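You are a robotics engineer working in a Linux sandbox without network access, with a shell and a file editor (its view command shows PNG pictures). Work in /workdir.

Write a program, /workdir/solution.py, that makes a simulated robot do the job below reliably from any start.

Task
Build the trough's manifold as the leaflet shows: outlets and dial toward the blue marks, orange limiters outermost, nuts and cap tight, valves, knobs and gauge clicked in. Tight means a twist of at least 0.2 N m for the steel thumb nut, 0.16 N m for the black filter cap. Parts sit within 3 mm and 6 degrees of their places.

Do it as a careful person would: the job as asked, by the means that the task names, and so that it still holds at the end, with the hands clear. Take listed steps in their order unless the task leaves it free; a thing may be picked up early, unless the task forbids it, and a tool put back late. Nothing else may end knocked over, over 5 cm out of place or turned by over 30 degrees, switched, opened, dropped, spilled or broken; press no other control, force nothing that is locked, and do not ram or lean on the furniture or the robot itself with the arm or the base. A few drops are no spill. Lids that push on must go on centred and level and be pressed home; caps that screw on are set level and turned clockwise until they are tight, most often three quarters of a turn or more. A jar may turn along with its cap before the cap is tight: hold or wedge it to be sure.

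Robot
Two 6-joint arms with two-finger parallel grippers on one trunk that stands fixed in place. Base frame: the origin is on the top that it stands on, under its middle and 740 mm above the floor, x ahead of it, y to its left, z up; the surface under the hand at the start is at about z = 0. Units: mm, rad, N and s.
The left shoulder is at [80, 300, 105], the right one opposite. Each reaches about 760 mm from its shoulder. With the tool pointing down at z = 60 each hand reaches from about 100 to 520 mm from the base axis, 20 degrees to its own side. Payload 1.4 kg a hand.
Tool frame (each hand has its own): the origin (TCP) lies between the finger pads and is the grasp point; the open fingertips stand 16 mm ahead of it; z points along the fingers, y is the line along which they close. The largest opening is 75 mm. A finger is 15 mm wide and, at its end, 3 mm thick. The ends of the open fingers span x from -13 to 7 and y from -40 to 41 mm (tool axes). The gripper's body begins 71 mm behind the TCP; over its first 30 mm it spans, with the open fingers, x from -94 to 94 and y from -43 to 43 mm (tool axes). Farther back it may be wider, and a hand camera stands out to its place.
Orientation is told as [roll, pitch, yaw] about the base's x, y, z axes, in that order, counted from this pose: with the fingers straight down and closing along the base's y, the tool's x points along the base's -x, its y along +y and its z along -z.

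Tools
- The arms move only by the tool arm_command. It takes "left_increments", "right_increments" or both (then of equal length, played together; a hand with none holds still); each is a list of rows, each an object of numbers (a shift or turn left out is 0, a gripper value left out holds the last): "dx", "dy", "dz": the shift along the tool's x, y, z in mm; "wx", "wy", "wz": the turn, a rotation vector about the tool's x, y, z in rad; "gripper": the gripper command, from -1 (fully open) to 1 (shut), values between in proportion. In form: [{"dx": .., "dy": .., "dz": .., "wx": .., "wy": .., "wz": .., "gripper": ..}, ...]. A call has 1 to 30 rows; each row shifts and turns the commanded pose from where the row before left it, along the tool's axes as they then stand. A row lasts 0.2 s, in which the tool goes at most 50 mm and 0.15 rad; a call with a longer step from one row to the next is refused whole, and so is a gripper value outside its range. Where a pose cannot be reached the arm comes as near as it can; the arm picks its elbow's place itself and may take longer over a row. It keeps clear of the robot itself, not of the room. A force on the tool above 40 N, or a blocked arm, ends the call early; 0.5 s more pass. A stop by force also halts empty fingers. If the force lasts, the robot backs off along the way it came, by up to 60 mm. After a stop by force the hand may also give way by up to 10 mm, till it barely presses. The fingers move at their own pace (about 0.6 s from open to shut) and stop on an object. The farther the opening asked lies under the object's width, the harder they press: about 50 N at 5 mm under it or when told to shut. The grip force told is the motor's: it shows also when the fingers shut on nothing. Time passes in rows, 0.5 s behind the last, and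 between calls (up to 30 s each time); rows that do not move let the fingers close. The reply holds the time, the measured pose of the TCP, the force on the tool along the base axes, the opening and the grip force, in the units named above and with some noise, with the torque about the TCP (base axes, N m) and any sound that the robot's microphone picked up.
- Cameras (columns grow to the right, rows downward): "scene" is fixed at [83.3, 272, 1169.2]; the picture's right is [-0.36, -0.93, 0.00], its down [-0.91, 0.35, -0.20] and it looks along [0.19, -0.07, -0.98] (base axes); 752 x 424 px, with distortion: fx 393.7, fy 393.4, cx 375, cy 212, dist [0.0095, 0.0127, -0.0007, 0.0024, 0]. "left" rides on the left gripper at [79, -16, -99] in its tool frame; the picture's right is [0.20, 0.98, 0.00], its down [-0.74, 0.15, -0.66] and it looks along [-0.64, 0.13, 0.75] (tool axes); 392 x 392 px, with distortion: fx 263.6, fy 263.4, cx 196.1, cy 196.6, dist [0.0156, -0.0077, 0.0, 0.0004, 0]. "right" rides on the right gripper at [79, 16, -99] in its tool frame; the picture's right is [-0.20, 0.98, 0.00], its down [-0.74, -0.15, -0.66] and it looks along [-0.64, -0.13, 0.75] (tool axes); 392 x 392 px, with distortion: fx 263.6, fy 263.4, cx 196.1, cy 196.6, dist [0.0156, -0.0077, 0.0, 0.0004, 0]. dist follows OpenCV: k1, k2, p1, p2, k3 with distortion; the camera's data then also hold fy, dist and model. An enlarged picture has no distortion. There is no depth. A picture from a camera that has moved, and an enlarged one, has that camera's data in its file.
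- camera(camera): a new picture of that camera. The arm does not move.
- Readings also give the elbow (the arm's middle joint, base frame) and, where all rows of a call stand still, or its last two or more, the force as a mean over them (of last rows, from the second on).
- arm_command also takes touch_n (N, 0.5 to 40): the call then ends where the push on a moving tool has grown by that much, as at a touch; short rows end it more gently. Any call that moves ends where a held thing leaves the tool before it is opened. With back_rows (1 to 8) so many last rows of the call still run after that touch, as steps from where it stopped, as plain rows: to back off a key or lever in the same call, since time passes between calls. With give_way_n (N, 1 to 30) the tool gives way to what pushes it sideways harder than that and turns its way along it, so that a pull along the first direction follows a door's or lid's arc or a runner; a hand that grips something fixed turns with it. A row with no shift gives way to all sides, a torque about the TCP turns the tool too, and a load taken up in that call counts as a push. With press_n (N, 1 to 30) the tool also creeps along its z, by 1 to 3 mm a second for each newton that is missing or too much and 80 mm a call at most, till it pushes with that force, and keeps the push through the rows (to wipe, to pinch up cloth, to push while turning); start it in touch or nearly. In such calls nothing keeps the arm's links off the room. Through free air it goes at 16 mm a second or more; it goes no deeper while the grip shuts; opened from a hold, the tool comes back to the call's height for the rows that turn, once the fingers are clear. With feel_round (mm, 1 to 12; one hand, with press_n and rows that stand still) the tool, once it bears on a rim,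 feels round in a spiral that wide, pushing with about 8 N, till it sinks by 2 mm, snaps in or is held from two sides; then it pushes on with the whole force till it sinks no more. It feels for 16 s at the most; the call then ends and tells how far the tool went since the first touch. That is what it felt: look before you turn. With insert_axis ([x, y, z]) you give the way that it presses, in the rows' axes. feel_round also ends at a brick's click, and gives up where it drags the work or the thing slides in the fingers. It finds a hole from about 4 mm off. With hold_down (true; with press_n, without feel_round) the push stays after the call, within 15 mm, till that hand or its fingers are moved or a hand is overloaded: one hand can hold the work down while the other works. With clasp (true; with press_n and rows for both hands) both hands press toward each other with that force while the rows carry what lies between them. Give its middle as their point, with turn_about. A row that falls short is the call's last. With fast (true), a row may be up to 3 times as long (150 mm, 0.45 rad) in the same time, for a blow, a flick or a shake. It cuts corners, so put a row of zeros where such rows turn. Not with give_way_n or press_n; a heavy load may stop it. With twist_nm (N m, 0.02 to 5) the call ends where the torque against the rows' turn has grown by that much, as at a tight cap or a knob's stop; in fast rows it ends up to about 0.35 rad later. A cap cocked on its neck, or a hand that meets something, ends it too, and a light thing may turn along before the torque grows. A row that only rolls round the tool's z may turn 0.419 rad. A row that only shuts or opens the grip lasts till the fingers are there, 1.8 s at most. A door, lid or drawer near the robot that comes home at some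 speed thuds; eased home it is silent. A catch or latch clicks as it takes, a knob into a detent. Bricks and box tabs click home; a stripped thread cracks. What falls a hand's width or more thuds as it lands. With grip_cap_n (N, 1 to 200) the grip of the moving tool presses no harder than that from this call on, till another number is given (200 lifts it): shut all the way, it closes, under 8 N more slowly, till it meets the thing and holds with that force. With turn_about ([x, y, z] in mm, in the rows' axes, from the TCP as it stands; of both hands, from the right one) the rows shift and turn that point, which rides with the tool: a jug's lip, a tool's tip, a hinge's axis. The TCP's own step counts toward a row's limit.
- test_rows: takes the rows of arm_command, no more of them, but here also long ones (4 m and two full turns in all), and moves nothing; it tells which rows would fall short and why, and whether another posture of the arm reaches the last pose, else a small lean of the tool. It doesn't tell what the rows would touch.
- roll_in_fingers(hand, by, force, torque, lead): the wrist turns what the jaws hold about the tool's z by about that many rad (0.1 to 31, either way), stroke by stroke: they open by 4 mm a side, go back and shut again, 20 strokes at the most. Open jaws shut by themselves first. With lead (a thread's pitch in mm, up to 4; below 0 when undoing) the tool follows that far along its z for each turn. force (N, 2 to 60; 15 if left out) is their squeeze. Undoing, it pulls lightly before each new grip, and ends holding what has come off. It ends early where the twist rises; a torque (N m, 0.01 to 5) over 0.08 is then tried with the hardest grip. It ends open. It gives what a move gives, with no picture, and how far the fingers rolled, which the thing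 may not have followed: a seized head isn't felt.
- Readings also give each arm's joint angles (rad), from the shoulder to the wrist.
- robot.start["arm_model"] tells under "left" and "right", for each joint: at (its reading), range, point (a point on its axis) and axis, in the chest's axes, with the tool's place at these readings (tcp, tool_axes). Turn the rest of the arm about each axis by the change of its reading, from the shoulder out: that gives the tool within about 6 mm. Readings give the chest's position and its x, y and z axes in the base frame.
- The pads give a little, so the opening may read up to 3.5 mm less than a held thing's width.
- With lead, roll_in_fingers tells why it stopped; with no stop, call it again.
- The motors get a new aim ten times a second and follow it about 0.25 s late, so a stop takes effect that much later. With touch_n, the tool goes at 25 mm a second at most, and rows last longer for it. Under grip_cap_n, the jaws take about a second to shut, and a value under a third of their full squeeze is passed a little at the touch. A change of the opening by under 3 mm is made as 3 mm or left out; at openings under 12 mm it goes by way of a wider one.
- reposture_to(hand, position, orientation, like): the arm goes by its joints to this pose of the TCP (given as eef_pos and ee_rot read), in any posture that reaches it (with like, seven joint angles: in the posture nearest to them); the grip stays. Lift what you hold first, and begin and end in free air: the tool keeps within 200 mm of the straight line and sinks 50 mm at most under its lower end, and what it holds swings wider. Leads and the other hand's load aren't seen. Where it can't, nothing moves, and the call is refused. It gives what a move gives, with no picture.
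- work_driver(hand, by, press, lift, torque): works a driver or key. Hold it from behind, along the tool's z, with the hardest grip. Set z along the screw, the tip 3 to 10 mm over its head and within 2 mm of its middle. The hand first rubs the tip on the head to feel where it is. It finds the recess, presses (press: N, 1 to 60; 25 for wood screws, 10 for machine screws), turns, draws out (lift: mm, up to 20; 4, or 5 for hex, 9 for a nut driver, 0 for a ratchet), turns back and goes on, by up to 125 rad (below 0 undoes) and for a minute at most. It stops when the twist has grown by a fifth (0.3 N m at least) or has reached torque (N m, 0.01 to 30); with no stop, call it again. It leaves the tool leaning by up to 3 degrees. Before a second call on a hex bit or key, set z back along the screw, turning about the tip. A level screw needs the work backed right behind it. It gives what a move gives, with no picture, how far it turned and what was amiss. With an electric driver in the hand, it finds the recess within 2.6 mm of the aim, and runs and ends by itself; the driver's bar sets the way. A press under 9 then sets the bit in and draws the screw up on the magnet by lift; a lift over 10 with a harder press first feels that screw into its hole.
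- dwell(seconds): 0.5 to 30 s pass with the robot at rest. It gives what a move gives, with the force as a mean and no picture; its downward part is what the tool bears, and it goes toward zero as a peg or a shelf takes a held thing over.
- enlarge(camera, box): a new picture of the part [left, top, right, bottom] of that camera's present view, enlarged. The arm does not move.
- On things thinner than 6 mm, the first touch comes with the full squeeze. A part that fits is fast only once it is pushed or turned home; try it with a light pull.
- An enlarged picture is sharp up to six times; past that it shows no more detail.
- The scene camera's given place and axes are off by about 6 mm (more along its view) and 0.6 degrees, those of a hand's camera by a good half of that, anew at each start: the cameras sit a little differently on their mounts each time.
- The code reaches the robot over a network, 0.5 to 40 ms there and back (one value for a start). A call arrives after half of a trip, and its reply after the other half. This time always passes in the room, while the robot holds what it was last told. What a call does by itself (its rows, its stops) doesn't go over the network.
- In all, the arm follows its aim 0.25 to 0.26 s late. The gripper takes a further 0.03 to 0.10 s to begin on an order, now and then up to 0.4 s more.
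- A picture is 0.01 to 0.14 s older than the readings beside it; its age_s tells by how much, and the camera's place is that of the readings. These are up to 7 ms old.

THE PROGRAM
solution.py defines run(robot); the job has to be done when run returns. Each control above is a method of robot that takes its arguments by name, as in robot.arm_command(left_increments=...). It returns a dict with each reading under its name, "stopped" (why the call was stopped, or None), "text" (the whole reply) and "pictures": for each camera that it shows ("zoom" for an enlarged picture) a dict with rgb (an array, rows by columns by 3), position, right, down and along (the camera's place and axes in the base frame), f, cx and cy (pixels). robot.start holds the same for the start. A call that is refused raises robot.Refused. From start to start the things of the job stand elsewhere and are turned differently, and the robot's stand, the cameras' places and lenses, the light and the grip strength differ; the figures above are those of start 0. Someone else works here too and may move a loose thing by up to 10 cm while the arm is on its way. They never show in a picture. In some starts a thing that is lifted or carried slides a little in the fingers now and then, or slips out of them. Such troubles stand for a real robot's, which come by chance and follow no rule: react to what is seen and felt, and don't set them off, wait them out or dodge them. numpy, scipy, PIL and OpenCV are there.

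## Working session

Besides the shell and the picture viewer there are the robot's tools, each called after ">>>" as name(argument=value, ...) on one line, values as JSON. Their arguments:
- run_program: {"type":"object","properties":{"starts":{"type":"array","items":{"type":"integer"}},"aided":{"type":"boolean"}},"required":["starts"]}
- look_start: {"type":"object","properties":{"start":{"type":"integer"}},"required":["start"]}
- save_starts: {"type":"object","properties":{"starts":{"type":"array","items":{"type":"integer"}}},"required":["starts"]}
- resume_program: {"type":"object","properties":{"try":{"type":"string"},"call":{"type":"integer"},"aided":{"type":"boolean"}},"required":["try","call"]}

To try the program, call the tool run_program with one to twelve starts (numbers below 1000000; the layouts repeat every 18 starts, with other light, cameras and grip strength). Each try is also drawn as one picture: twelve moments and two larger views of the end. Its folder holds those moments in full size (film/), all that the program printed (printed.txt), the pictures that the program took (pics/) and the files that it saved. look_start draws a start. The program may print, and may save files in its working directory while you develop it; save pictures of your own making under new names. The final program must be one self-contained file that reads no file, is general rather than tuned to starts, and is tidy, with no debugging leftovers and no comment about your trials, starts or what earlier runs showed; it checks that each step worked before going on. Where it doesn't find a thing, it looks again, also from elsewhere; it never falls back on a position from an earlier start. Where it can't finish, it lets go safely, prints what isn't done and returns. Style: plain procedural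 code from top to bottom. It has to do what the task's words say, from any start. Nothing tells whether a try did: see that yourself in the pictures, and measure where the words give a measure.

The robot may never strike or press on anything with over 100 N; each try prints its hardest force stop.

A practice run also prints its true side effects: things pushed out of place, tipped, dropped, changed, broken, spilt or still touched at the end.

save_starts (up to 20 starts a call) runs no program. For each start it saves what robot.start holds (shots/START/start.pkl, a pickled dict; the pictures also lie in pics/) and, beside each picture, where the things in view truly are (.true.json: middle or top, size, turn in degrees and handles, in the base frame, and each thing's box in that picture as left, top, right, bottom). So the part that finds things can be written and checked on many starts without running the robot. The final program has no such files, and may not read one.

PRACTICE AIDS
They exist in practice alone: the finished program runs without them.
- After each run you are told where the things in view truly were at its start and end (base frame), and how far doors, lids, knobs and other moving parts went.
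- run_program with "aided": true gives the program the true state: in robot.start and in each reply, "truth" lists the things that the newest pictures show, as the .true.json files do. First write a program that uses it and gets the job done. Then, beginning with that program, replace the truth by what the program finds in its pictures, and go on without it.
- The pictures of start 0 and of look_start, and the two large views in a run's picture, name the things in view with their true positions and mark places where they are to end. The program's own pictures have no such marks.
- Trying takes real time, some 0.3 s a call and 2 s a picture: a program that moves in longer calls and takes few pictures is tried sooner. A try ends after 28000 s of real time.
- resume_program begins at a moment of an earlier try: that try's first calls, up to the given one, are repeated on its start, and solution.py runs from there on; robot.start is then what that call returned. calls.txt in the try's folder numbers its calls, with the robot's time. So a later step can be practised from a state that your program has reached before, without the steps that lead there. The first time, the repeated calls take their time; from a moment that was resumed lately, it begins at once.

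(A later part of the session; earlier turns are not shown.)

```bash
cd /workdir; cat src/p3*.py src/p4*.py src/p5*.py
```

```text
# ---------------------------------------------------------------- shapes

def lathe(colour, corners, marks=(), hidden=(), place=(0, 0, 0), axes=np.eye(3), bore=0):
    """A round piece, from its corners as (height, radius).

    Each corner shows as a circle, but for those numbered in hidden; marks are further circles.
    """
    rings = [corner for i, corner in enumerate(corners) if i not in hidden] + list(marks)
    z, r = np.array(corners, float).T
    return Record(colour=colour, z=z, r=r, rings=np.array(rings, float).reshape(-1, 2), bore=bore,
                  p=np.array(place, float), R=axes)


def shape(pieces, lines=(), boxes=()):
    """Round pieces, straight edges (pairs of points) and solid boxes (pairs of corners)."""
    return Record(pieces=pieces, lines=np.array(lines, float).reshape(-1, 2, 3),
                  boxes=np.array(boxes, float).reshape(-1, 2, 3))


def joined(placed, reach=np.inf):
    """One shape from several placed ones, without the pieces that lie out of reach of its origin."""
    pieces = [Record(**dict(vars(piece), p=p + R @ piece.p, R=R @ piece.R))
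              for form, p, R in placed for piece in form.pieces]
    return shape([piece for piece in pieces if length(piece.p[:2]) < reach],
                 np.vstack([p + form.lines @ R.T for form, p, R in placed]),
                 np.vstack([p + form.boxes for form, p, _ in placed]))


def is_inside(form, points, depth=0.25):
    inside = np.zeros(points.shape[:-1], bool)
    for piece in form.pieces:
        x, y, z = np.moveaxis((points - piece.p) @ piece.R, -1, 0)
        out = x * x + y * y
        near = (out < (piece.r.max() - depth) ** 2) & (out >= piece.bore ** 2)
        radius = np.minimum(np.interp(z[near] - depth, piece.z, piece.r, 0, 0),
                            np.interp(z[near] + depth, piece.z, piece.r, 0, 0))
        inside[near] |= np.sqrt(out[near]) < radius - depth
    for low, high in form.boxes:
        inside |= ((points > low + depth) & (points < high - depth)).all(-1)
    return inside


def in_fingers(points, width, margin):
    """Whether points, given in the tool's axes, lie in a finger."""
    x, z, out = points[..., 0], points[..., 2], abs(points[..., 1]) - width / 2
    thick = np.interp(z, [-75, -52, -9, 16], [24, 22, 8, 3])
    back = np.interp(z, [-56, -42, 16], [-96, -60, -8])
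    return ((z < 16 + margin) & (z > -75) & (x < 7 + margin) & (x > back - margin)
            & (out > -margin) & (out < thick + margin))


def edges_of(form, eye, spacing):
    """Points on the edges of a shape as seen from eye, with the edges' directions."""
    points, directions = [], []
    stretches = list(form.lines)
    for piece in form.pieces:
        for z, r in piece.rings:
            count = int(np.clip(2 * np.pi * r / spacing, 12, 72))
            frames = piece.R @ rot(2, np.arange(count) * 2 * np.pi / count)
            points.append(piece.p + frames @ [r, 0, z])
            directions.append(frames[:, :, 1])
        local = (eye - piece.p) @ piece.R
        for z0, z1, r0, r1 in zip(piece.z, piece.z[1:], piece.r, piece.r[1:]):
            if z1 - z0 > 2.5 and r0 == r1 and length(local[:2]) > 1.5 * r0:
                for side in (1, -1):
                    frame = piece.R @ rot(2, heading(local) + side * np.arccos(r0 / length(local[:2])))
                    stretches.append([piece.p + frame @ [r0, 0, z0], piece.p + frame @ [r0, 0, z1]])
    for a, b in stretches:
        count = int(np.clip(length(b - a) / spacing, 2, 60))
        points.append(a + (np.arange(count)[:, None] + 0.5) / count * (b - a))
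        directions.append(np.tile(unit(b - a), (count, 1)))
    return np.vstack(points), np.vstack(directions)


# ---------------------------------------------------------------- pictures

def camera_pose(arm, q, errors=None):
    """The true pose of a hand's camera when the motors read q."""
    errors = arm.errors if errors is None else errors
    p, R = tool_pose(arm, true_angles(arm, q, errors))
    return p + R @ (arm.mount_p + errors[12:15]), R @ turn(errors[15:18]) @ arm.mount_R


def picture_axes(picture):
    left, _, right = np.linalg.svd(np.array([picture["right"], picture["down"], picture["along"]]).T)
    return left @ right


def slopes_of(rgb, blur):
    smooth = cv2.GaussianBlur(np.log(rgb.astype(np.float32) + 25), (0, 0), blur)
    return [cv2.Sobel(smooth, cv2.CV_32F, 1 - k, k, ksize=3) / 8 for k in (0, 1)]


def hues_of(rgb):
    """Redness and blueness against green, and brightness, on a log scale."""
    red, green, blue = np.moveaxis(np.log(rgb.astype(np.float32) + 8), -1, 0)
    return np.stack([red - green, blue - green, green], -1)


def learn_wood(view):
    """Notes the bench top's colour in this camera; all other colours are judged against it."""
    hues = hues_of(view.rgb[::4, ::4]).reshape(-1, 3)
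    view.arm.wood_pixels.append(hues[(abs(hues[:, :2] - [0.23, -0.48]) < [0.17, 0.27]).all(1)])
    pixels = np.vstack(view.arm.wood_pixels)
    if len(pixels) > 500:
        view.arm.wood = np.median(pixels, 0)


def colours_of(arm, rgb):
    """For each colour, how well each pixel has it, from 0 to 1."""
    red, blue, light = np.moveaxis(hues_of(rgb) - np.float32(arm.wood), -1, 0)

    def ramp(value, none, full):
        return np.clip((value - none) / (full - none), 0, 1)

    sky = ramp(blue - red, 0.8, 1.05) * ramp(red, -0.25, -0.35) * ramp(blue, 0.3, 0.45)
    grey = ramp(blue, 0.12, 0.28) * ramp(red, 0.08, -0.02) * ramp(red, -0.65, -0.5) * (1 - sky)
    maps = {"blue": sky,
            "green": ramp(red, -0.35, -0.55) * ramp(blue, 0.3, 0.18),
            "orange": ramp(red, 0.22, 0.36) * ramp(blue, -0.85, -0.65) * ramp(light, -1.5, -1.2),
            "brass": ramp(blue, -0.25, -0.55) * ramp(red, 0.7, 0.5) * ramp(red, -0.4, -0.3),
            "white": grey * ramp(light, -0.6, -0.1), "black": grey * ramp(light, -0.45, -0.8), "grey": grey}
    maps.update(bright=np.maximum(maps["green"], maps["orange"]), hole=ramp(light, -1.2, -1.8))
    return maps


def view_of(arm, picture):
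    """A picture without distortion, with the true pose of its camera."""
    rgb, f = picture["rgb"], picture["f"]
    if picture.get("dist") is not None:
        ideal = np.array([[f, 0, picture["cx"]], [0, f, picture["cy"]], [0, 0, 1]])
        rgb = cv2.undistort(rgb, ideal, np.array(picture["dist"], float))
    R = picture_axes(picture) @ arm.mount_R.T
    view = Record(arm=arm, rgb=rgb, f=f, centre=np.array([picture["cx"], picture["cy"]]) - 0.5,
                  read=solve(arm, np.array(picture["position"]) - R @ arm.mount_p, R), width=arm.width)
    view.slope, view.small, view.range = slopes_of(rgb, 1.0), {}, 300
    place_view(view)
    return view


def place_view(view):
    view.p, view.R = camera_pose(view.arm, view.read)
    view.tool_p, view.tool_R = tool_pose(view.arm, true_angles(view.arm, view.read))


def photo(arm):
    view = view_of(arm, world.robot.camera(camera=arm.name)["pictures"][arm.name])
    learn_wood(view)
    return view


def close_up(arm, point, radius):
    """An enlarged picture of what lies within radius of a point."""
    p, R = camera_pose(arm, arm.read)
    local = (point - p) @ R
    half = float(np.clip(arm.f * radius * length(local) / local[2] ** 2, 30, 190))
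    u, v = np.clip(arm.centre + arm.f * local[:2] / local[2], half, 392 - half).tolist()
    reply = world.robot.enlarge(camera=arm.name, box=[u - half, v - half, u + half, v + half])
    view = view_of(arm, reply["pictures"]["zoom"])
    view.range = length(local)
    return view


def project(view, points):
    local = (points - view.p) @ view.R
    return view.centre + view.f * local[..., :2] / np.maximum(local[..., 2:], 1)


def in_picture(view, pixels, border=3):
    return ((pixels > border) & (pixels < np.array(view.rgb.shape[1::-1]) - 1 - border)).all(-1)


def behind_fingers(view, points, margin=1.5):
    """Whether a finger stands between the camera and these points."""
    eye, local = (view.p - view.tool_p) @ view.tool_R, (points - view.tool_p) @ view.tool_R
    reach = np.minimum(length(local - eye) - 2 * margin - 1, 200)[..., None, None]
    rays = eye + unit(local - eye)[..., None, :] * (60 + (reach - 60) * np.linspace(0, 1, 48)[:, None])
    seen = (points - view.p) @ view.R
    return in_fingers(rays, view.width, margin).any(-1) | (seen[..., 1] > 0.35 * seen[..., 2])


def sample(image, pixels):
    pixels = pixels.astype(np.float32)
    return cv2.remap(image, pixels[..., 0], pixels[..., 1], cv2.INTER_LINEAR,
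                     borderMode=cv2.BORDER_REPLICATE)


# ---------------------------------------------------------------- fitting shapes to pictures

def outline(view, form, p, R, covers=(), spacing=9):
    """The edges of a placed shape that a view should show: points, pixels and normals."""
    points, directions = edges_of(form, (view.p - p) @ R, spacing * view.range / view.f)
    points, directions = p + points @ R.T, directions @ R.T
    shown = in_picture(view, project(view, points))
    shown[shown] = ~behind_fingers(view, points[shown])
    screens = [(form, p, R, np.geomspace(0.6, 60, 26), 0.25)]
    screens += [(*cover, np.arange(1, 110, 2.0), -0.5) for cover in covers]
    for screen, screen_p, screen_R, steps, depth in screens:
        rays = points[shown, None] + unit(view.p - points[shown])[:, None] * steps[:, None]
        shown[shown] = ~is_inside(screen, (rays - screen_p) @ screen_R, depth).any(1)
    points, pixels = points[shown], project(view, points[shown])
    tangents = unit(project(view, points + 0.01 * directions[shown]) - pixels)
    return points, pixels, tangents[:, ::-1] * [1, -1]


def patches(view, form, p, R):
    """Pixels well within each round piece of a placed shape, with the piece's colour."""
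    found = []
    for piece in form.pieces:
        z = np.interp([0.1, 0.5, 0.9], [0, 1], piece.z[[0, -1]])
        rings = np.c_[0.8 * np.interp(z, piece.z, piece.r), 0 * z, z]
        points = piece.p + apply(rot(2, np.arange(8) * np.pi / 4)[:, None], rings).reshape(-1, 3) @ piece.R.T
        rays = points[:, None] + unit((view.p - p) @ R - points)[:, None] * np.arange(2, 50, 3)[:, None]
        points = points[~is_inside(shape([other for other in form.pieces if other is not piece]), rays).any(1)]
        points = p + points @ R.T
        pixels = project(view, points[~behind_fingers(view, points)])
        found.append((piece.colour, pixels[in_picture(view, pixels)]))
    return found


def edges_near(view, pixels, normals, reach):
    """Along each pixel's normal: where edges lie that run its way, and how clear they are."""
    steps = np.arange(-int(reach) - 2, int(reach) + 3)
    probes = pixels[:, None] + steps[:, None] * normals[:, None]
    gx, gy = (sample(slope, probes) for slope in view.slope)
    nx, ny = normals.T[:, :, None, None]
    across, along = length(gx * nx + gy * ny), length(gx * ny - gy * nx)
    before, here, after = across[:, :-2], across[:, 1:-1], across[:, 2:]
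    peaks = (here >= before) & (here > after) & (here > 0.015) & (here > 1.8 * along[:, 1:-1])
    places = steps[1:-1] + peaks * 0.5 * (before - after) / np.minimum(before - 2 * here + after, -1e-9)
    return places, peaks * here / (here + 0.03)


def small_maps(view, shrink):
    """A shrunk view: how strongly edges run in each of eight directions, and its colours."""
    if shrink not in view.small:
        rgb = cv2.resize(view.rgb, None, fx=1 / shrink, fy=1 / shrink, interpolation=cv2.INTER_AREA)
        gx, gy = slopes_of(rgb, 0.6)
        xx, xy, yy = (gx * gx).sum(2), (gx * gy).sum(2), (gy * gy).sum(2)
        strength = np.sqrt(xx + yy)
        ridge = np.maximum(strength - 0.8 * cv2.GaussianBlur(strength, (0, 0), 2), 0)
        ridge = ridge ** 2 / (ridge ** 2 + 0.03 ** 2)
        double_angle = np.arctan2(2 * xy, xx - yy)
        maps = colours_of(view.arm, rgb)
        for k in range(8):
            fitting = ridge * np.maximum(np.cos(double_angle - k * np.pi / 4), 0) ** 2
            fitting = cv2.GaussianBlur(fitting.astype(np.float32), (0, 0), 0.8)
            maps[k] = 1.5 * fitting - 0.7 * cv2.blur(fitting, (15, 15))
        view.small[shrink] = maps
    return view.small[shrink]


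def slide_search(view, form, p, R, within, covers=(), grain=0.6):
    """Slides a shape over the picture by up to within mm; returns the best score and its place."""
    pixel_size = min((p - view.p) @ view.R[:, 2], view.range) / view.f
    shrink = int(np.clip(round(grain / pixel_size), 1, 8))
    _, pixels, normals = outline(view, form, p, R, covers, 3 * shrink)
    if len(pixels) < 12:
        return 0.0, p
    directions = np.rint(heading(normals) * 8 / np.pi).astype(int) % 8
    groups = [(k, pixels[directions == k], 1 / (len(pixels) + 10)) for k in range(8)]
    coloured = patches(view, form, p, R)
    groups += [(colour, some, 0.4 / (sum(len(group) for _, group in coloured) + 4)) for colour, some in coloured]
    n = int(min(within / pixel_size / shrink, 90)) + 1
    maps, total = small_maps(view, shrink), np.zeros((2 * n + 1, 2 * n + 1), np.float32)
    for key, some, weight in groups:
        padded = np.pad(maps[key] * np.float32(weight), ((n, n + 1), (n, n + 1)))
        for u, v in ((some + 0.5) / shrink).astype(int):
            total += padded[v:v + 2 * n + 1, u:u + 2 * n + 1]
    v, u = np.unravel_index(total.argmax(), total.shape)
    return total[v, u], p + view.R[:, :2] @ [u - n, v - n] * shrink * pixel_size


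def refine(views, form, p, R, prior, spread, covers=(), slack=1.0):
    """Draws a shape's outline onto the edges in the views, from up to about slack mm off.

    prior is the expected pose; spread tells how far the shape may be off it in x, y, z and in its turn.
    Returns the pose, its certainty, and the share and the number of outline points that were met.
    """
    stiffness = np.diag(1 / np.square(spread))
    pixel_size = views[0].range / views[0].f
    for blur in np.geomspace(np.clip(slack / pixel_size, 2, 12), 1, 6):
        slopes, places, clearness, counts = [], [], [], []
        for view in views:
            points, pixels, normals = outline(view, form, p, R, covers, max(7, 2 * blur))
            if len(points):
                local = (points - view.p) @ view.R
                inward = -(normals * local[:, :2]).sum(1) / local[:, 2]
                pull = np.c_[normals, inward] * view.f / local[:, 2:] @ view.R.T
                slopes.append(np.c_[pull, np.cross(points - p, pull)])
                near = edges_near(view, pixels, normals, 2.5 * blur)
                places.append(near[0])
                clearness.append(near[1])
                crowded = (length(pixels[:, None] - pixels) < 6) & (abs(normals @ normals.T) > 0.8)
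                counts.append(1 / crowded.sum(1))
        if sum(map(len, slopes)) < 10:
            return Record(p=p, R=R, share=0.0, count=0, certainty=np.zeros((6, 6)))
        slopes, places, clearness = np.vstack(slopes), np.vstack(places), np.vstack(clearness)
        counts = np.concatenate(counts)
        off, step = np.r_[prior[0] - p, turn_vector(prior[1] @ R.T)], np.zeros(6)
        for _ in range(8):
            weights = clearness * np.exp(-0.5 * np.square((places - (slopes @ step)[:, None]) / blur))
            weights *= (counts / blur ** 2 / (weights.sum(1) + 0.25))[:, None]
            certainty = slopes.T * weights.sum(1) @ slopes
            step = np.linalg.solve(certainty + stiffness, slopes.T @ (weights * places).sum(1) + stiffness @ off)
        p, R = p + step[:3], turn(step[3:]) @ R
    met = counts[((abs(places - (slopes @ step)[:, None]) < 1.4) & (clearness > 0)).any(1)].sum()
    return Record(p=p, R=R, share=met / (counts.sum() + 5), count=met, certainty=certainty)


def colour_share(view, form, p, R):
    """How much of a placed shape has its colours in the view."""
    maps = small_maps(view, 2)
    values = [sample(maps[colour], (some[None] + 0.5) / 2 - 0.5)[0]
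              for colour, some in patches(view, form, p, R) if len(some)]
    return float(np.concatenate(values).mean()) if values else 0.0


def find_shape(view, form, poses, within, spread, covers=(), tries=3):
    """The best fit of a shape within so many mm of any of the given poses."""
    slid = sorted((slide_search(view, form, p, R, within, covers) + (p, R) for p, R in poses),
                  key=lambda found: -found[0])
    fits = [refine([view], form, start, R, (p, R), spread, covers, slack)
            for score, start, p, R in slid[:tries] if score > 0.7 * slid[0][0] or score == slid[0][0]
            for slack in (1.2, 0.6)]
    best = max(fits, key=lambda fit: fit.share)
    best.colour = colour_share(view, form, best.p, best.R)
    return best


# ---------------------------------------------------------------- the parts

def rectangle(x, y, z, dx, dy):
    corners = [(x - dx, y - dy, z), (x + dx, y - dy, z), (x + dx, y + dy, z), (x - dx, y + dy, z)]
    return list(zip(corners, corners[1:] + corners[:1]))


SHAPES = {
    "limiter": shape([lathe("bright", [(0, 7.85), (16.2, 7.85), (17.8, 6.6)], [(17.8, 2.9), (8.9, 7.85)])]),
    "knob": shape([lathe("blue", [(0, 17.5), (12.65, 17.5), (15, 15.55)], [(15, 7.06)])]),
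    "cap": shape([lathe("black", [(0, 18.5), (25.7, 18.5), (28, 16.55)])]),
    "filter": shape([lathe("grey", [(0, 8.2), (1.2, 9.5), (5.5, 9.5), (35, 9.5)], hidden=[0, 3]),
                     lathe("white", [(35, 9.55), (38.3, 9.55), (40, 8.05)])]),
    "valve": shape([lathe("white", [(0, 6.5), (1.5, 8), (9, 8), (9, 12), (21.5, 12), (23, 10.5)], [(4.5, 8)]),
                    lathe("brass", [(23, 6.8), (26.7, 6.8), (26.7, 3.9), (35.7, 3.9), (37, 2.6)])]),
    "nut": shape([lathe("grey", [(0, 7.5), (22, 7.5), (22, 12.5), (32, 12.5), (33, 11.5)], [(33, 3.3), (0, 4.5)])]),
    "gauge": shape([lathe("brass", [(0, 6.45), (1.3, 7.95), (9.3, 7.95), (9.3, 10.95), (14.5, 10.95), (14.5, 5.9),
                                    (22, 5.9)], hidden=[6]),
                    lathe("black", [(-10.6, 18.07), (-8.4, 20), (8.7, 20), (10.8, 18.07)],
                          place=(0, 0, 42), axes=rot(1, np.pi / 2))]),
}
SIZES = {"limiter": (18, 8), "knob": (15, 17.5), "cap": (28, 18.5), "filter": (40, 9.5),
         "valve": (37, 12), "nut": (33, 12.5), "gauge": (62, 20), "pipe": (54, 0)}
WEIGHTS = {"limiter": 0, "knob": 0.1, "cap": 0.1, "filter": 0.1, "valve": 0.2, "nut": 0.6, "gauge": 0.6, "pipe": 6}
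# How each kind can rest, the usual way first: its tilt in degrees and the height of its middle.
RESTING = {"limiter": [(0, 9), (90, 8), (180, 9)], "knob": [(0, 7.5), (90, 17.5), (180, 7.5)],
           "cap": [(0, 14), (90, 18.5), (180, 14)], "filter": [(0, 20), (90, 9.5), (180, 20)],
           "valve": [(90, 12), (76, 14), (62, 15), (108, 13), (0, 18.5)],
           "nut": [(77, 11), (90, 12.5), (0, 16.5), (180, 16.5)], "gauge": [(90, 11)], "pipe": [(0, 27)]}
FILTER_Y, GAUGE_Y, OUTLET_Y, LUG_Y = 118, 66.6, [16.5, -29.5, -75.5, -121.5], [175, -175]
RIM, BOARD_TOP, HOLDER_TOP = 54, 12, 16
# The two holder blocks beside the board: x, y and half their length.
HOLDERS = [(110, 303, 27.3), (80, -345, 100)]
# The things of the next workplace, to the right: stretches with their radius and height.
NEIGHBOURS = [((30, -625), (130, -625), 100, 114), ((80, -600), (80, -1200), 92, 114),
              ((-85, -670), (-85, -1200), 45, 45)]


def pipe_shape():
    pieces = [lathe("brass", [(26, 14.2), (53, 14.1)], [(53, 12.35), (51.4, 11)], [0], (0, FILTER_Y, 0), bore=12.3)]
    pieces += [lathe("brass", [(26, 12.3), (RIM, 12.3)], [(RIM, 9.9), (52.4, 8.5)], [0], (0, y, 0), bore=9.9)
               for y in [GAUGE_Y] + OUTLET_Y]
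    pieces += [lathe("brass", [(0, 10.8), (4.3, 10.8)], [(4.3, 3.9)], [0], (0, y, 0)) for y in LUG_Y]
    for colour, corners in (("brass", [(13, 8.9), (30.2, 8.9)]), ("blue", [(30.2, 7.9), (34.9, 7.9)])):
        pieces += [lathe(colour, corners, [], [0], (0, y, 13), rot(1, -np.pi / 2)) for y in OUTLET_Y]
    straps = [((x, side * 143, 4.3), (x, side * 168, 4.3)) for x in (8.9, -8.9) for side in (1, -1)]
    return shape(pieces, straps, [[(-13, -141, 0), (13, 141, 26)], [(-8, -170, 0), (8, 170, 5.5)]])


def board_shape():
    studs = [lathe("grey", [(0, 3), (22.3, 3), (23.8, 2.05)], [], [1], (0, y, 0)) for y in LUG_Y]
    marks = [line for y in OUTLET_Y for line in rectangle(-48.4, y - 0.4, 0.2, 8.2, 12.2)]
    return shape(studs, rectangle(-8.2, 0, -0.5, 52.1, 199.8) + marks)


SHAPES.update(pipe=pipe_shape(), board=board_shape())


# ---------------------------------------------------------------- what is known of the bench

def make_arm(start, name):
    side = 1 if name == "left" else -1
    picture = start["pictures"][name]
    p = np.array(start[name + "_eef_pos"])
    R = Rotation.from_euler("xyz", start[name + "_ee_rot"]).as_matrix() @ DOWN
    return Record(name=name, side=side, base=np.array([60.0, 300 * side, 0]), errors=ERROR_MEAN.copy(),
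                  mount_p=np.array([79, -16.4 * side, -99.25]), mount_R=R.T @ picture_axes(picture),
                  f=picture["f"], centre=np.array([picture["cx"], picture["cy"]]),
                  aim=None, held=None, refused=[], wood=np.array([0.2, -0.38, 4.8]), wood_pixels=[])


def set_up(robot):
    world.__dict__.clear()
    world.robot, world.random, world.heard, world.unrest = robot, np.random.default_rng(1), "", 0
    world.bench, world.board, world.pipe = None, None, None
    world.parts, world.sightings, world.photos = [], [], []
    world.arms = left, right = make_arm(robot.start, "left"), make_arm(robot.start, "right")
    left.other, right.other = right, left
    take_readings(robot.start)
    for arm in world.arms:
        arm.aim = arm.read.copy()


def on_board(x, y, z=0.0):
    """A point given from the middle between the two studs, on the board's top."""
    return world.board.p + world.board.R @ [x, y, z]


def obstacles(skip=()):
    """Blocks for the robot's own feet, the fixed things on the bench and the parts."""
    blocks = [block((0, 0), (0, 0), 56, 100), block((0, 0), (-10, 0), 44, 900)]
    for arm in world.arms:
        blocks += [block(arm.base, arm.base, 54, 160), block(arm.base - 85 * Y, arm.base + 85 * Y, 40, 8)]
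    if world.bench is not None:
        blocks += slabs() + [block(on_board(0, y), on_board(0, y), 3, BOARD_TOP + 24) for y in LUG_Y]
        blocks += blocks_at(world.bench, NEIGHBOURS)
    for part in world.parts:
        if part.p is not None and not any(part is other for other in skip):
            blocks += part_blocks(part)
    return blocks


def blocks_at(pose, stretches):
    """Blocks from stretches (a, b, radius, top) that are given in the axes of a pose."""
    return [block(pose.p + pose.R[:, :2] @ a, pose.p + pose.R[:, :2] @ b, radius, pose.p[2] + top)
            for a, b, radius, top in stretches]


def flat_box(x, y, half_x, half_y, top):
    """Stretches that fill a box and its corners."""
    return [((x + side, y - half_y + radius), (x + side, y + half_y - radius), radius, top)
            for side, radius in ((0, half_x), (0.7 * half_x, 0.3 * half_x), (-0.7 * half_x, 0.3 * half_x))]


def slabs():
    """Blocks for the board and the holders."""
    holders = [stretch for x, y, half in HOLDERS for stretch in flat_box(x, y, 25, half, HOLDER_TOP)]
    return blocks_at(world.board, flat_box(-8, 0, 52.5, 200, 0)) + blocks_at(world.bench, holders)


def ground_under(point):
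    return max([b[5] for b in slabs() if block_gaps(point * [1, 1, 0], [b]) < 0], default=0)


def part_blocks(part):
    if part.kind == "pipe":
        stretches = [((0, y), (0, y), 12.5, RIM) for y in [GAUGE_Y] + OUTLET_Y]
        stretches += [((0, FILTER_Y), (0, FILTER_Y), 15, RIM), ((0, FILTER_Y), (20, FILTER_Y), 12, 24),
                      ((0, -132), (0, 132), 14, 26), ((0, -175), (0, 175), 11, 4), ((-20, -118), (-20, 13), 16, 22)]
        return blocks_at(part, stretches)
    tall, radius = SIZES[part.kind]
    axis = part.R[:, 2]
    inset = min(radius * (1 - abs(axis[2])) * 0.8, tall / 2)
    a, b = part.p + axis * inset, part.p + axis * (tall - inset)
    return [block(a, b, radius, max(a[2], b[2]) + min(radius, 12.5) * length(axis[:2]))]


def part_balls(kind):
    """Balls round a part, in its own axes."""
    if kind == "pipe":
        return np.array([[0, y, z, 20] for y in range(-170, 171, 34) for z in (16, 38) if z < 20 or abs(y) < 140]
                        + [[-24, y, 13, 13] for y in OUTLET_Y], float)
    tall, radius = SIZES[kind]
    return np.array([[0, 0, z, radius] for z in (min(radius, tall / 2), max(tall - radius, tall / 2))], float)


def load_balls(arm):
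    """Balls round what a hand holds, in the tool's axes."""
    if arm.held is not None:
        balls = part_balls(arm.held.part.kind)
        return np.c_[arm.held.p + balls[:, :3] @ arm.held.R.T, balls[:, 3]]
```

```bash
cd /workdir; cat src/p6*.py
```

```text
# ---------------------------------------------------------------- surveying the bench

CELL = 2.5
GRID = np.stack(np.meshgrid(np.arange(-80, 740, CELL), np.arange(-780, 960, CELL), [0], indexing="ij"), -1)[:, :, 0]
KINDS_BY_COLOUR = {"blue": ["knob"], "green": ["limiter"], "orange": ["limiter"],
                   "grey": ["valve", "nut", "filter"], "black": ["cap", "gauge"]}


def free_pixels(view):
    """A picture that is 1 where no finger is in the way."""
    u, v = np.meshgrid(np.arange(4, 392, 8), np.arange(4, 392, 8))
    rays = np.dstack([(np.dstack([u, v]) - view.centre) / view.f, np.ones(u.shape)])
    free = ~behind_fingers(view, view.p + 300 * rays @ view.R.T, 4)
    return cv2.resize(free.astype(np.float32), (392, 392))


def colours_at(view, points):
    """A view's colours at a grid of points, and where the view shows these well."""
    pixels, rays = project(view, points), points - view.p
    shown = in_picture(view, pixels) & (rays @ view.R[:, 2] > 50) & (-unit(rays)[..., 2] > 0.5)
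    shown &= sample(free_pixels(view), pixels) > 0.9
    maps = colours_of(view.arm, sample(cv2.GaussianBlur(view.rgb, (0, 0), 0.7), pixels))
    return {colour: share * shown for colour, share in maps.items()}, shown.astype(np.float32)


def colour_votes(colours, points):
    """From 1 where all photos show one of these colours at a point to -1 where none does."""
    coloured, seen = 0, 0
    for view in world.photos:
        place_view(view)
        maps, shown = colours_at(view, points)
        coloured, seen = coloured + sum(maps[colour] for colour in colours), seen + shown
    return np.float32((2 * coloured - seen) / (seen + 0.2))


def stencil(test, size):
    """A mask on the grid's cells, size mm to each side, from a test of x and y."""
    x, y = np.meshgrid(*[np.arange(-size, size + 1, CELL)] * 2, indexing="ij")
    return test(x, y).astype(np.float32)


def find_bar(colours, height, half_size, yaws):
    """The place and yaw at which a bar of these colours best fits the photos so far, and how well."""
    signed = colour_votes(colours, GRID + height * Z)
    best = []
    for yaw in np.radians(yaws):
        def outlined(margin):
            return stencil(lambda x, y: (abs(x * np.cos(yaw) + y * np.sin(yaw)) < half_size[0] + margin)
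                           & (abs(y * np.cos(yaw) - x * np.sin(yaw)) < half_size[1] + margin), 260)
        inner, band = outlined(0), outlined(35) - outlined(0)
        score = cv2.filter2D(signed, -1, inner / inner.sum() - band / band.sum(), borderType=cv2.BORDER_CONSTANT)
        best.append((score.max(), GRID.reshape(-1, 3)[score.argmax()], rot(2, yaw)))
    return max(best, key=lambda found: found[0])


def find_board():
    """The long grey board with bare wood round it."""
    colours = ["grey", "blue"] + ["brass"] * (world.pipe is not None and world.pipe.placed)
    score, middle, R = find_bar(colours, BOARD_TOP, (52.5, 200), np.arange(-30, 31, 1.5))
    if score < 0.7:
        raise Trouble("the board was not found")
    world.board = Record(p=middle + R @ [8.2, 0, BOARD_TOP], R=R, in_doubt=False)


def find_bench():
    """Takes the workplace's axes from the board, and finds where the leaflet stands behind it."""
    world.bench = Record(p=world.board.p * [1, 1, 0], R=world.board.R)
    z, y = np.meshgrid(np.arange(8, 50, 3), np.arange(-400, 401, 2), indexing="ij")
    points = np.dstack([LEAFLET_FOOT + LEAFLET_LEAN * z, y, z]) @ world.bench.R.T + world.bench.p
    votes = np.convolve(colour_votes(["grey", "blue"], points).mean(0), np.ones(LEAFLET_HALF + 1), "same")
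    world.leaflet_y = y[0, votes.argmax()]


def first_look():
    """Looks about from a safe height."""
    for arm in world.arms:
        glide(arm, line_to(arm, arm.p + 25 * Z, turn(-0.1 * Y) @ arm.R), opening=0)
        for yaw in (0.9, 0, -0.9):
            R = rot(2, yaw * arm.side) @ rot(1, -0.2) @ DOWN
            travel(arm, solve(arm, arm.base + [215, 0, 325] + R @ TOOL, R))
            world.photos.append(photo(arm))
        park(arm)
    find_board()
    find_bench()


def on_bench(points):
    """Whether a loose part could lie at these points."""
    x, y, _ = np.moveaxis((points - world.bench.p) @ world.bench.R, -1, 0)
    behind_leaflet = (x > LEAFLET_FOOT + 10) & (abs(y - world.leaflet_y) < LEAFLET_HALF - 15)
    at_the_dryer = (y < -535) & (x > -25)
    return (points[..., 0] > -45) & (x < 395) & (y > -610) & (y < 560) & ~behind_leaflet & ~at_the_dryer


def viewpoints(arm, count):
    """Random free postures that hold the camera over the bench, looking down."""
    q = world.random.uniform([-2.2, -1.0, 0.6, 0.2, -0.9, -2.0], [2.2, 1.3, 2.6, 1.45, 0.9, 2.0], (count, 6))
    p, R = tool_pose(arm, q)
    eye, look = p + R @ arm.mount_p, R @ arm.mount_R[:, 2]
    q = q[(eye[:, 2] > 170) & (eye[:, 2] < 380) & (look[:, 2] < -0.72) & (joint_margin(arm, q) > 0.03)]
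    return q[clearance(arm, q, 0) > 30]


def would_show(arm, q, points):
    """For each posture and each point, whether the camera would see it well."""
    p, R = tool_pose(arm, q)
    eye = p + R @ arm.mount_p
    rays = points - eye[:, None]
    x, y, z = np.moveaxis(rays @ (R @ arm.mount_R), -1, 0)
    shown = (np.maximum(abs(x), abs(y)) < 0.62 * z) & (abs(x) > 0.7 * (y + 0.3 * z)) & (y < 0.28 * z)
    shown &= (length(rays) < 460) & (-unit(rays)[..., 2] > 0.62)
    tall = [b for b in obstacles() if b[5] > 60]
    middles, radii = arm_balls(arm, q, 0)
    for share in (0.15, 0.4, 0.7):
        i, j = np.nonzero(shown)
        between = points[j] - share * rays[i, j]
        shown[i, j] = (block_gaps(between, tall) > 0) & (length(between[:, None] - middles[i, -5:]) > 50).all(1)
    return shown


def resting_poses(kind, middle, tilt, height):
    """The poses in which a part may rest at a tilt with its middle at a height over a point."""
    yaws = np.arange(0, 360, 15 if 0 < tilt < 180 or kind == "pipe" else 360)
    turns = rot(2, np.radians(yaws)) @ rot(1, np.radians(tilt))
    return [(np.r_[middle[:2], height] - R[:, 2] * SIZES[kind][0] / 2, R) for R in turns]


def spots(view):
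    """Where the view shows a small patch of a part's colour: (strength, colour, place), strongest first."""
    maps, shown = colours_at(view, GRID + 13 * Z)
    allowed = on_bench(GRID) & (shown > 0)
    for arm in world.arms:
        allowed &= (abs(GRID - arm.base)[..., :2] > [30, 90]).any(-1)
    found = []
    for colour in KINDS_BY_COLOUR:
        inner, outer = {"blue": (14, 27), "grey": (9, 26), "black": (16, 32)}.get(colour, (7, 18))
        disc = stencil(lambda x, y: np.hypot(x, y) <= inner, 40)
        sides = []
        for way in np.arange(6) * np.pi / 3:
            arc = stencil(lambda x, y: (abs(np.hypot(x, y) - outer) <= 5) & (abs(wrap(np.arctan2(y, x) - way)) < 0.6), 40)
            sides.append(cv2.filter2D(maps[colour], -1, arc / arc.sum()))
        score = cv2.filter2D(maps[colour], -1, disc / disc.sum()) - np.sort(sides, 0)[-3:].mean(0)
        peaks = (score == cv2.dilate(score, np.ones((15, 15)))) & (score > 0.42) & allowed
        found += [(score[i, j], colour, GRID[i, j] + 13 * Z) for i, j in np.argwhere(peaks)]
    return sorted(found, key=lambda spot: -spot[0])


def middle_of(kind, p, R):
    return p + R[:, 2] * SIZES[kind][0] / 2


def identify(view, kinds, place, doubt, any_way):
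    """The best fit of a part of these kinds that rests near a place: in a usual way or, having fallen, in any."""
    fits, ground = [], ground_under(place) if any_way else 0
    spread = [15, 15, 2 + doubt, 0.03 + doubt / 200, 0.03 + doubt / 200, 0.3]
    for kind in kinds:
        ways = [find_shape(view, SHAPES[kind], resting_poses(kind, place, tilt, ground + height), 12 + doubt, spread)
                for tilt, height in RESTING[kind][:None if any_way else 3 if kind == "valve" else 1]]
        fits.append(max(ways, key=lambda fit: fit.count * (2 - 1 / (fit.share + 1e-6)) + 6 * (fit is ways[0])))
        fits[-1].kind = kind
    return max(fits, key=lambda fit: fit.share * (0.5 + fit.colour) * min(fit.count, 200) ** 0.3)


# ---------------------------------------------------------------- learning the arms' errors

def is_clear(fit):
    return fit.share > 0.55 and fit.colour > 0.3 and fit.count > 45


def tilt_of(R):
    return np.degrees(np.arccos(R[2, 2].clip(-1, 1)))


def note_sighting(view, fit, colour, any_way):
    """Keeps a part that was seen at rest."""
    tilt, height = min(RESTING[fit.kind], key=lambda rest: abs(rest[0] - tilt_of(fit.R)))
    height += ground_under(middle_of(fit.kind, fit.p, fit.R)) if any_way else 0
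    world.sightings.append(Record(
        arm=view.arm, read=view.read, kind=fit.kind, colour=colour, height=height, tilt=tilt,
        landmark=tilt == RESTING[fit.kind][0][0] and abs(tilt - tilt_of(fit.R)) < 10,
        seen=(middle_of(fit.kind, fit.p, fit.R) - view.p) @ view.R, R=view.R.T @ fit.R,
        weight=fit.share * (0.5 + fit.colour) * fit.count ** 0.5))


def sighted_pose(sighting):
    """Where a sighting puts its part, by what is now known of the arm."""
    eye, axes = camera_pose(sighting.arm, sighting.read)
    ray, R = axes @ sighting.seen, axes @ sighting.R
    return eye + ray * (sighting.height - eye[2]) / ray[2] - R[:, 2] * SIZES[sighting.kind][0] / 2, R


def calibrate(within):
    """Fits both arms' errors so that all sightings of a part, up to within mm apart, agree."""
    sightings = [s for arm in world.arms for s in world.sightings if s.arm is arm and s.landmark]
    if not sightings:
        return
    reads = [np.reshape([s.read for s in sightings if s.arm is arm], (-1, 6)) for arm in world.arms]
    seen, seen_axes, height, tilt, kind = (np.array([getattr(s, key) for s in sightings])
                                           for key in ("seen", "R", "height", "tilt", "kind"))
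    far = length(seen)

    def placed(x):
        errors = ERROR_MEAN + ERROR_SPREAD * x.reshape(2, -1)
        poses = [camera_pose(arm, q, e) for arm, q, e in zip(world.arms, reads, errors)]
        p, R = (np.concatenate(both) for both in zip(*poses))
        rays = apply(R, seen)
        scale = (height - p[:, 2]) / rays[:, 2]
        return (p + rays * scale[:, None])[:, :2], scale, apply(R, seen_axes[..., 2])

    def misses(x):
        ground, scale, axes = placed(x)
        lean = np.where(tilt[:, None] == 0, axes[:, :2], (axes[:, 2:] - np.cos(np.radians(tilt))[:, None]) * [1, 0])
        apart = (ground - same @ ground) / (0.2 + far[:, None] / 600)
        return np.r_[apart.ravel(), (scale - 1) / 0.005, lean.ravel() / 0.02]

    def costs(x):
        miss = misses(x)
        return np.r_[np.sign(miss) * np.sqrt(4 * np.log1p(miss ** 2 / 4)), x]

    x = np.ravel([(arm.errors - ERROR_MEAN) / ERROR_SPREAD for arm in world.arms])
    for rough, reach in ((True, within), (False, within), (False, min(within, 8))):
        ground = placed(x)[0]
        same = (length(ground[:, None] - ground) < reach) & (kind[:, None] == kind)
        same = same / far ** 2 / (same / far ** 2).sum(1, keepdims=True)
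        result = least_squares((lambda x: np.r_[misses(x) / 5, x]) if rough else costs, x,
                               loss="soft_l1" if rough else "linear", ftol=1e-4, max_nfev=15)
        x = result.x
    doubts = np.linalg.inv(result.jac.T @ result.jac)
    for i, arm in enumerate(world.arms):
        own = slice(18 * i, 18 * i + 18)
        arm.errors = ERROR_MEAN + ERROR_SPREAD * x[own]
        arm.doubts = doubts[own, own]
        locate(arm)


# ---------------------------------------------------------------- finding all parts

NEEDED = {("nut", "grey"): 2, ("filter", "grey"): 1, ("cap", "black"): 1, ("limiter", "orange"): 2,
          ("limiter", "green"): 2, ("valve", "grey"): 4, ("knob", "blue"): 4, ("gauge", "black"): 1}


def is_known(point):
    return any(length((middle_of(part.kind, part.p, part.R) - point)[:2]) < 12
               for part in world.parts if part.p is not None and part.kind != "pipe")


def look_about(arm, sought=None):
    """Takes a photo, and a close-up of each spot in it that may be a part, or the sought part."""
    view = photo(arm)
    world.photos.append(view)
    practised = sought or sum(s.arm is arm and s.landmark for s in world.sightings) >= 10
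    places = [(colour, place) for _, colour, place in spots(view)
              if not sought or colour == sought.colour and not is_known(place)]
    for colour, place in places[:10]:
        close = close_up(arm, place, 38)
        fit = identify(close, KINDS_BY_COLOUR[colour], place, 5 if practised else 20, bool(sought))
        if is_clear(fit):
            note_sighting(close, fit, colour, bool(sought))


def bench_cells(middle, radius):
    cells = GRID[4::10, 4::10].reshape(-1, 3)
    return cells[on_bench(cells) & (length(cells - middle) < radius)] + 10 * Z


def sweep(arm, cells, count, sought=None):
    """Looks at these points of the bench from up to count postures."""
    q = viewpoints(arm, 12000)
    shows, wanted, chosen = would_show(arm, q, cells), np.ones(len(cells)), []
    for _ in range(count):
        best = (shows @ wanted).argmax()
        if shows[best].any():
            chosen.append(q[best])
            wanted[shows[best]] *= 0.25
            shows[best] = False
    while chosen:
        goal = chosen.pop(int(np.argmin([abs(posture - arm.q).max() for posture in chosen])))
        try:
            travel(arm, goal, opening=0)
        except Trouble:
            continue
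        rest(0.5)
        look_about(arm, sought)
        if not sought:
            calibrate(22)


def loose_parts(kind, colour):
    return [part for part in world.parts if (part.kind, part.colour) == (kind, colour) and not part.placed]


def gather_parts():
    """Joins the sightings into parts, the best attested first."""
    poses = [sighted_pose(s) for s in world.sightings]
    middles = np.reshape([middle_of(s.kind, *pose) for s, pose in zip(world.sightings, poses)], (-1, 3))
    labels = [(s.kind, s.colour) for s in world.sightings]
    weights = np.array([s.weight for s in world.sightings])
    apart = length(middles[:, None] - middles)
    support = ((apart < 8) & np.array([[a == b for a in labels] for b in labels])) @ weights
    world.parts, taken = [], []
    for i in np.lexsort((-weights, -support.round(3))):
        if (apart[i, taken] > 17).all():
            taken.append(i)
            if len(loose_parts(*labels[i])) < NEEDED[labels[i]]:
                world.parts.append(Record(kind=labels[i][0], colour=labels[i][1], placed=False))
                note_rest(world.parts[-1], *poses[i])
                trace("part", *labels[i], world.parts[-1].p, round(tilt_of(poses[i][1])), round(support[i]))


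def survey():
    """Finds the board and the parts, and learns the arms' errors on the way."""
    first_look()
    for count in (10, 6, 6):
        for arm in world.arms:
            sweep(arm, bench_cells(arm.base, 2000), count)
            find_board()
            find_bench()
        gather_parts()
        if len(world.parts) == sum(NEEDED.values()):
            break
    for (kind, colour), count in [*NEEDED.items(), (("pipe", "brass"), 1)]:
        while len(loose_parts(kind, colour)) < count:
            trace("missing", kind, colour)
            world.parts.append(Record(kind=kind, colour=colour, p=None, last=world.bench.p, placed=False))
    world.pipe = world.parts[-1]
    measure_board()
    find_bench()
    find_pipe()


def photos_of(form, p, R, count):
    """The photos that show most of a placed shape."""
    for view in world.photos:
        place_view(view)
        view.range = length(p - view.p)
    return sorted(world.photos, key=lambda view: -len(outline(view, form, p, R)[0]) / view.range)[:count]


def fit_in_photos(views, form, p, R):
    """A flat-lying shape's pose that suits all these photos, and the share of its outline that they show."""
    spread = [6, 6, 2, 0.005, 0.005, 0.03]
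    fits = [find_shape(view, form, [(p, R)], 9, spread) for view in views]
    weights = np.array([fit.count * fit.share ** 2 + 1e-6 for fit in fits])
    middle = np.average([fit.p for fit in fits], 0, weights)
    yaw = heading(np.average([fit.R[:, 0] for fit in fits], 0, weights))
    share = sum(fit.count for fit in fits) / sum(fit.count / (fit.share + 1e-6) + 5 for fit in fits)
    return Record(p=np.r_[middle[:2], p[2]], R=rot(2, yaw), share=share)


def find_pipe():
    """Finds the long brass bar, then which way round it lies and which socket is which."""
    score, p, R = find_bar(["brass"], 30, (15, 165), np.arange(-90, 90, 2))
    if score < 0.5:
        raise Trouble("the pipe was not found")
    form, fits = SHAPES["pipe"], []
    views = photos_of(form, p, R, 5)
    for way in (0, np.pi):
        poses = [(p, R @ rot(2, way + yaw)) for yaw in np.arange(-0.08, 0.09, 0.02)]
        first = max((find_shape(view, form, poses, 30, [20, 20, 2, 0.005, 0.005, 0.05]) for view in views[:2]),
                    key=lambda fit: fit.share)
        fits += [fit_in_photos(views, form, (first.p + shift * first.R[:, 1]) * [1, 1, 0], first.R)
                 for shift in (-46, 0, 46)]
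    best = max(fits, key=lambda fit: fit.share)
    trace("pipe", [round(float(fit.share), 2) for fit in fits], best.p)
    note_rest(world.pipe, best.p, best.R)


def measure_board():
    board, form = world.board, SHAPES["board"]
    fit = fit_in_photos(photos_of(form, board.p, board.R, 6), form, board.p, board.R)
    trace("board", fit.p, fit.R[:, 0] * 1000, fit.share)
    board.p, board.R = fit.p, fit.R


def look_at(point, distance, from_way):
    """Brings a hand's camera to where it has a free look at a point. Returns that arm."""
    count, options = 1500, []
    for arm in world.arms:
        uniform = world.random.uniform
        R = rot(2, uniform(-np.pi, np.pi, count)) @ rot(1, uniform(-0.8, 0.4, count))
        R = R @ rot(0, uniform(-0.6, 0.6, count)) @ DOWN
        rays = unit(apply(R @ arm.mount_R, uniform([-0.3, -0.5, 1], [0.3, -0.25, 1], (count, 3))))
        far = distance * np.exp(abs(world.random.normal(0, 0.35, count)))
        q, gap = room_for(arm, point - rays * far[:, None] - R @ arm.mount_p, R, arm.width, load_balls(arm))
        costs = far / distance + 0.15 * abs(q - arm.q).max(1) + (0.5 if abs(arm.q - PARKED).max() < 0.2 else 0)
        costs += length(rays + from_way)
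        free = np.flatnonzero((gap > 20) & (joint_margin(arm, q) > 0.04) & (rays[:, 2] < -0.55))
        free = free[would_show(arm, q[free], point[None])[:, 0]]
        options += [(costs[i], arm, q[i]) for i in free]
    for _, arm, q in sorted(options, key=lambda option: option[0])[:8]:
        try:
            travel(arm, q)
        except Trouble:
            continue
        rest(0.5)
        return arm
    raise Trouble("no camera can get a look at a place")
```

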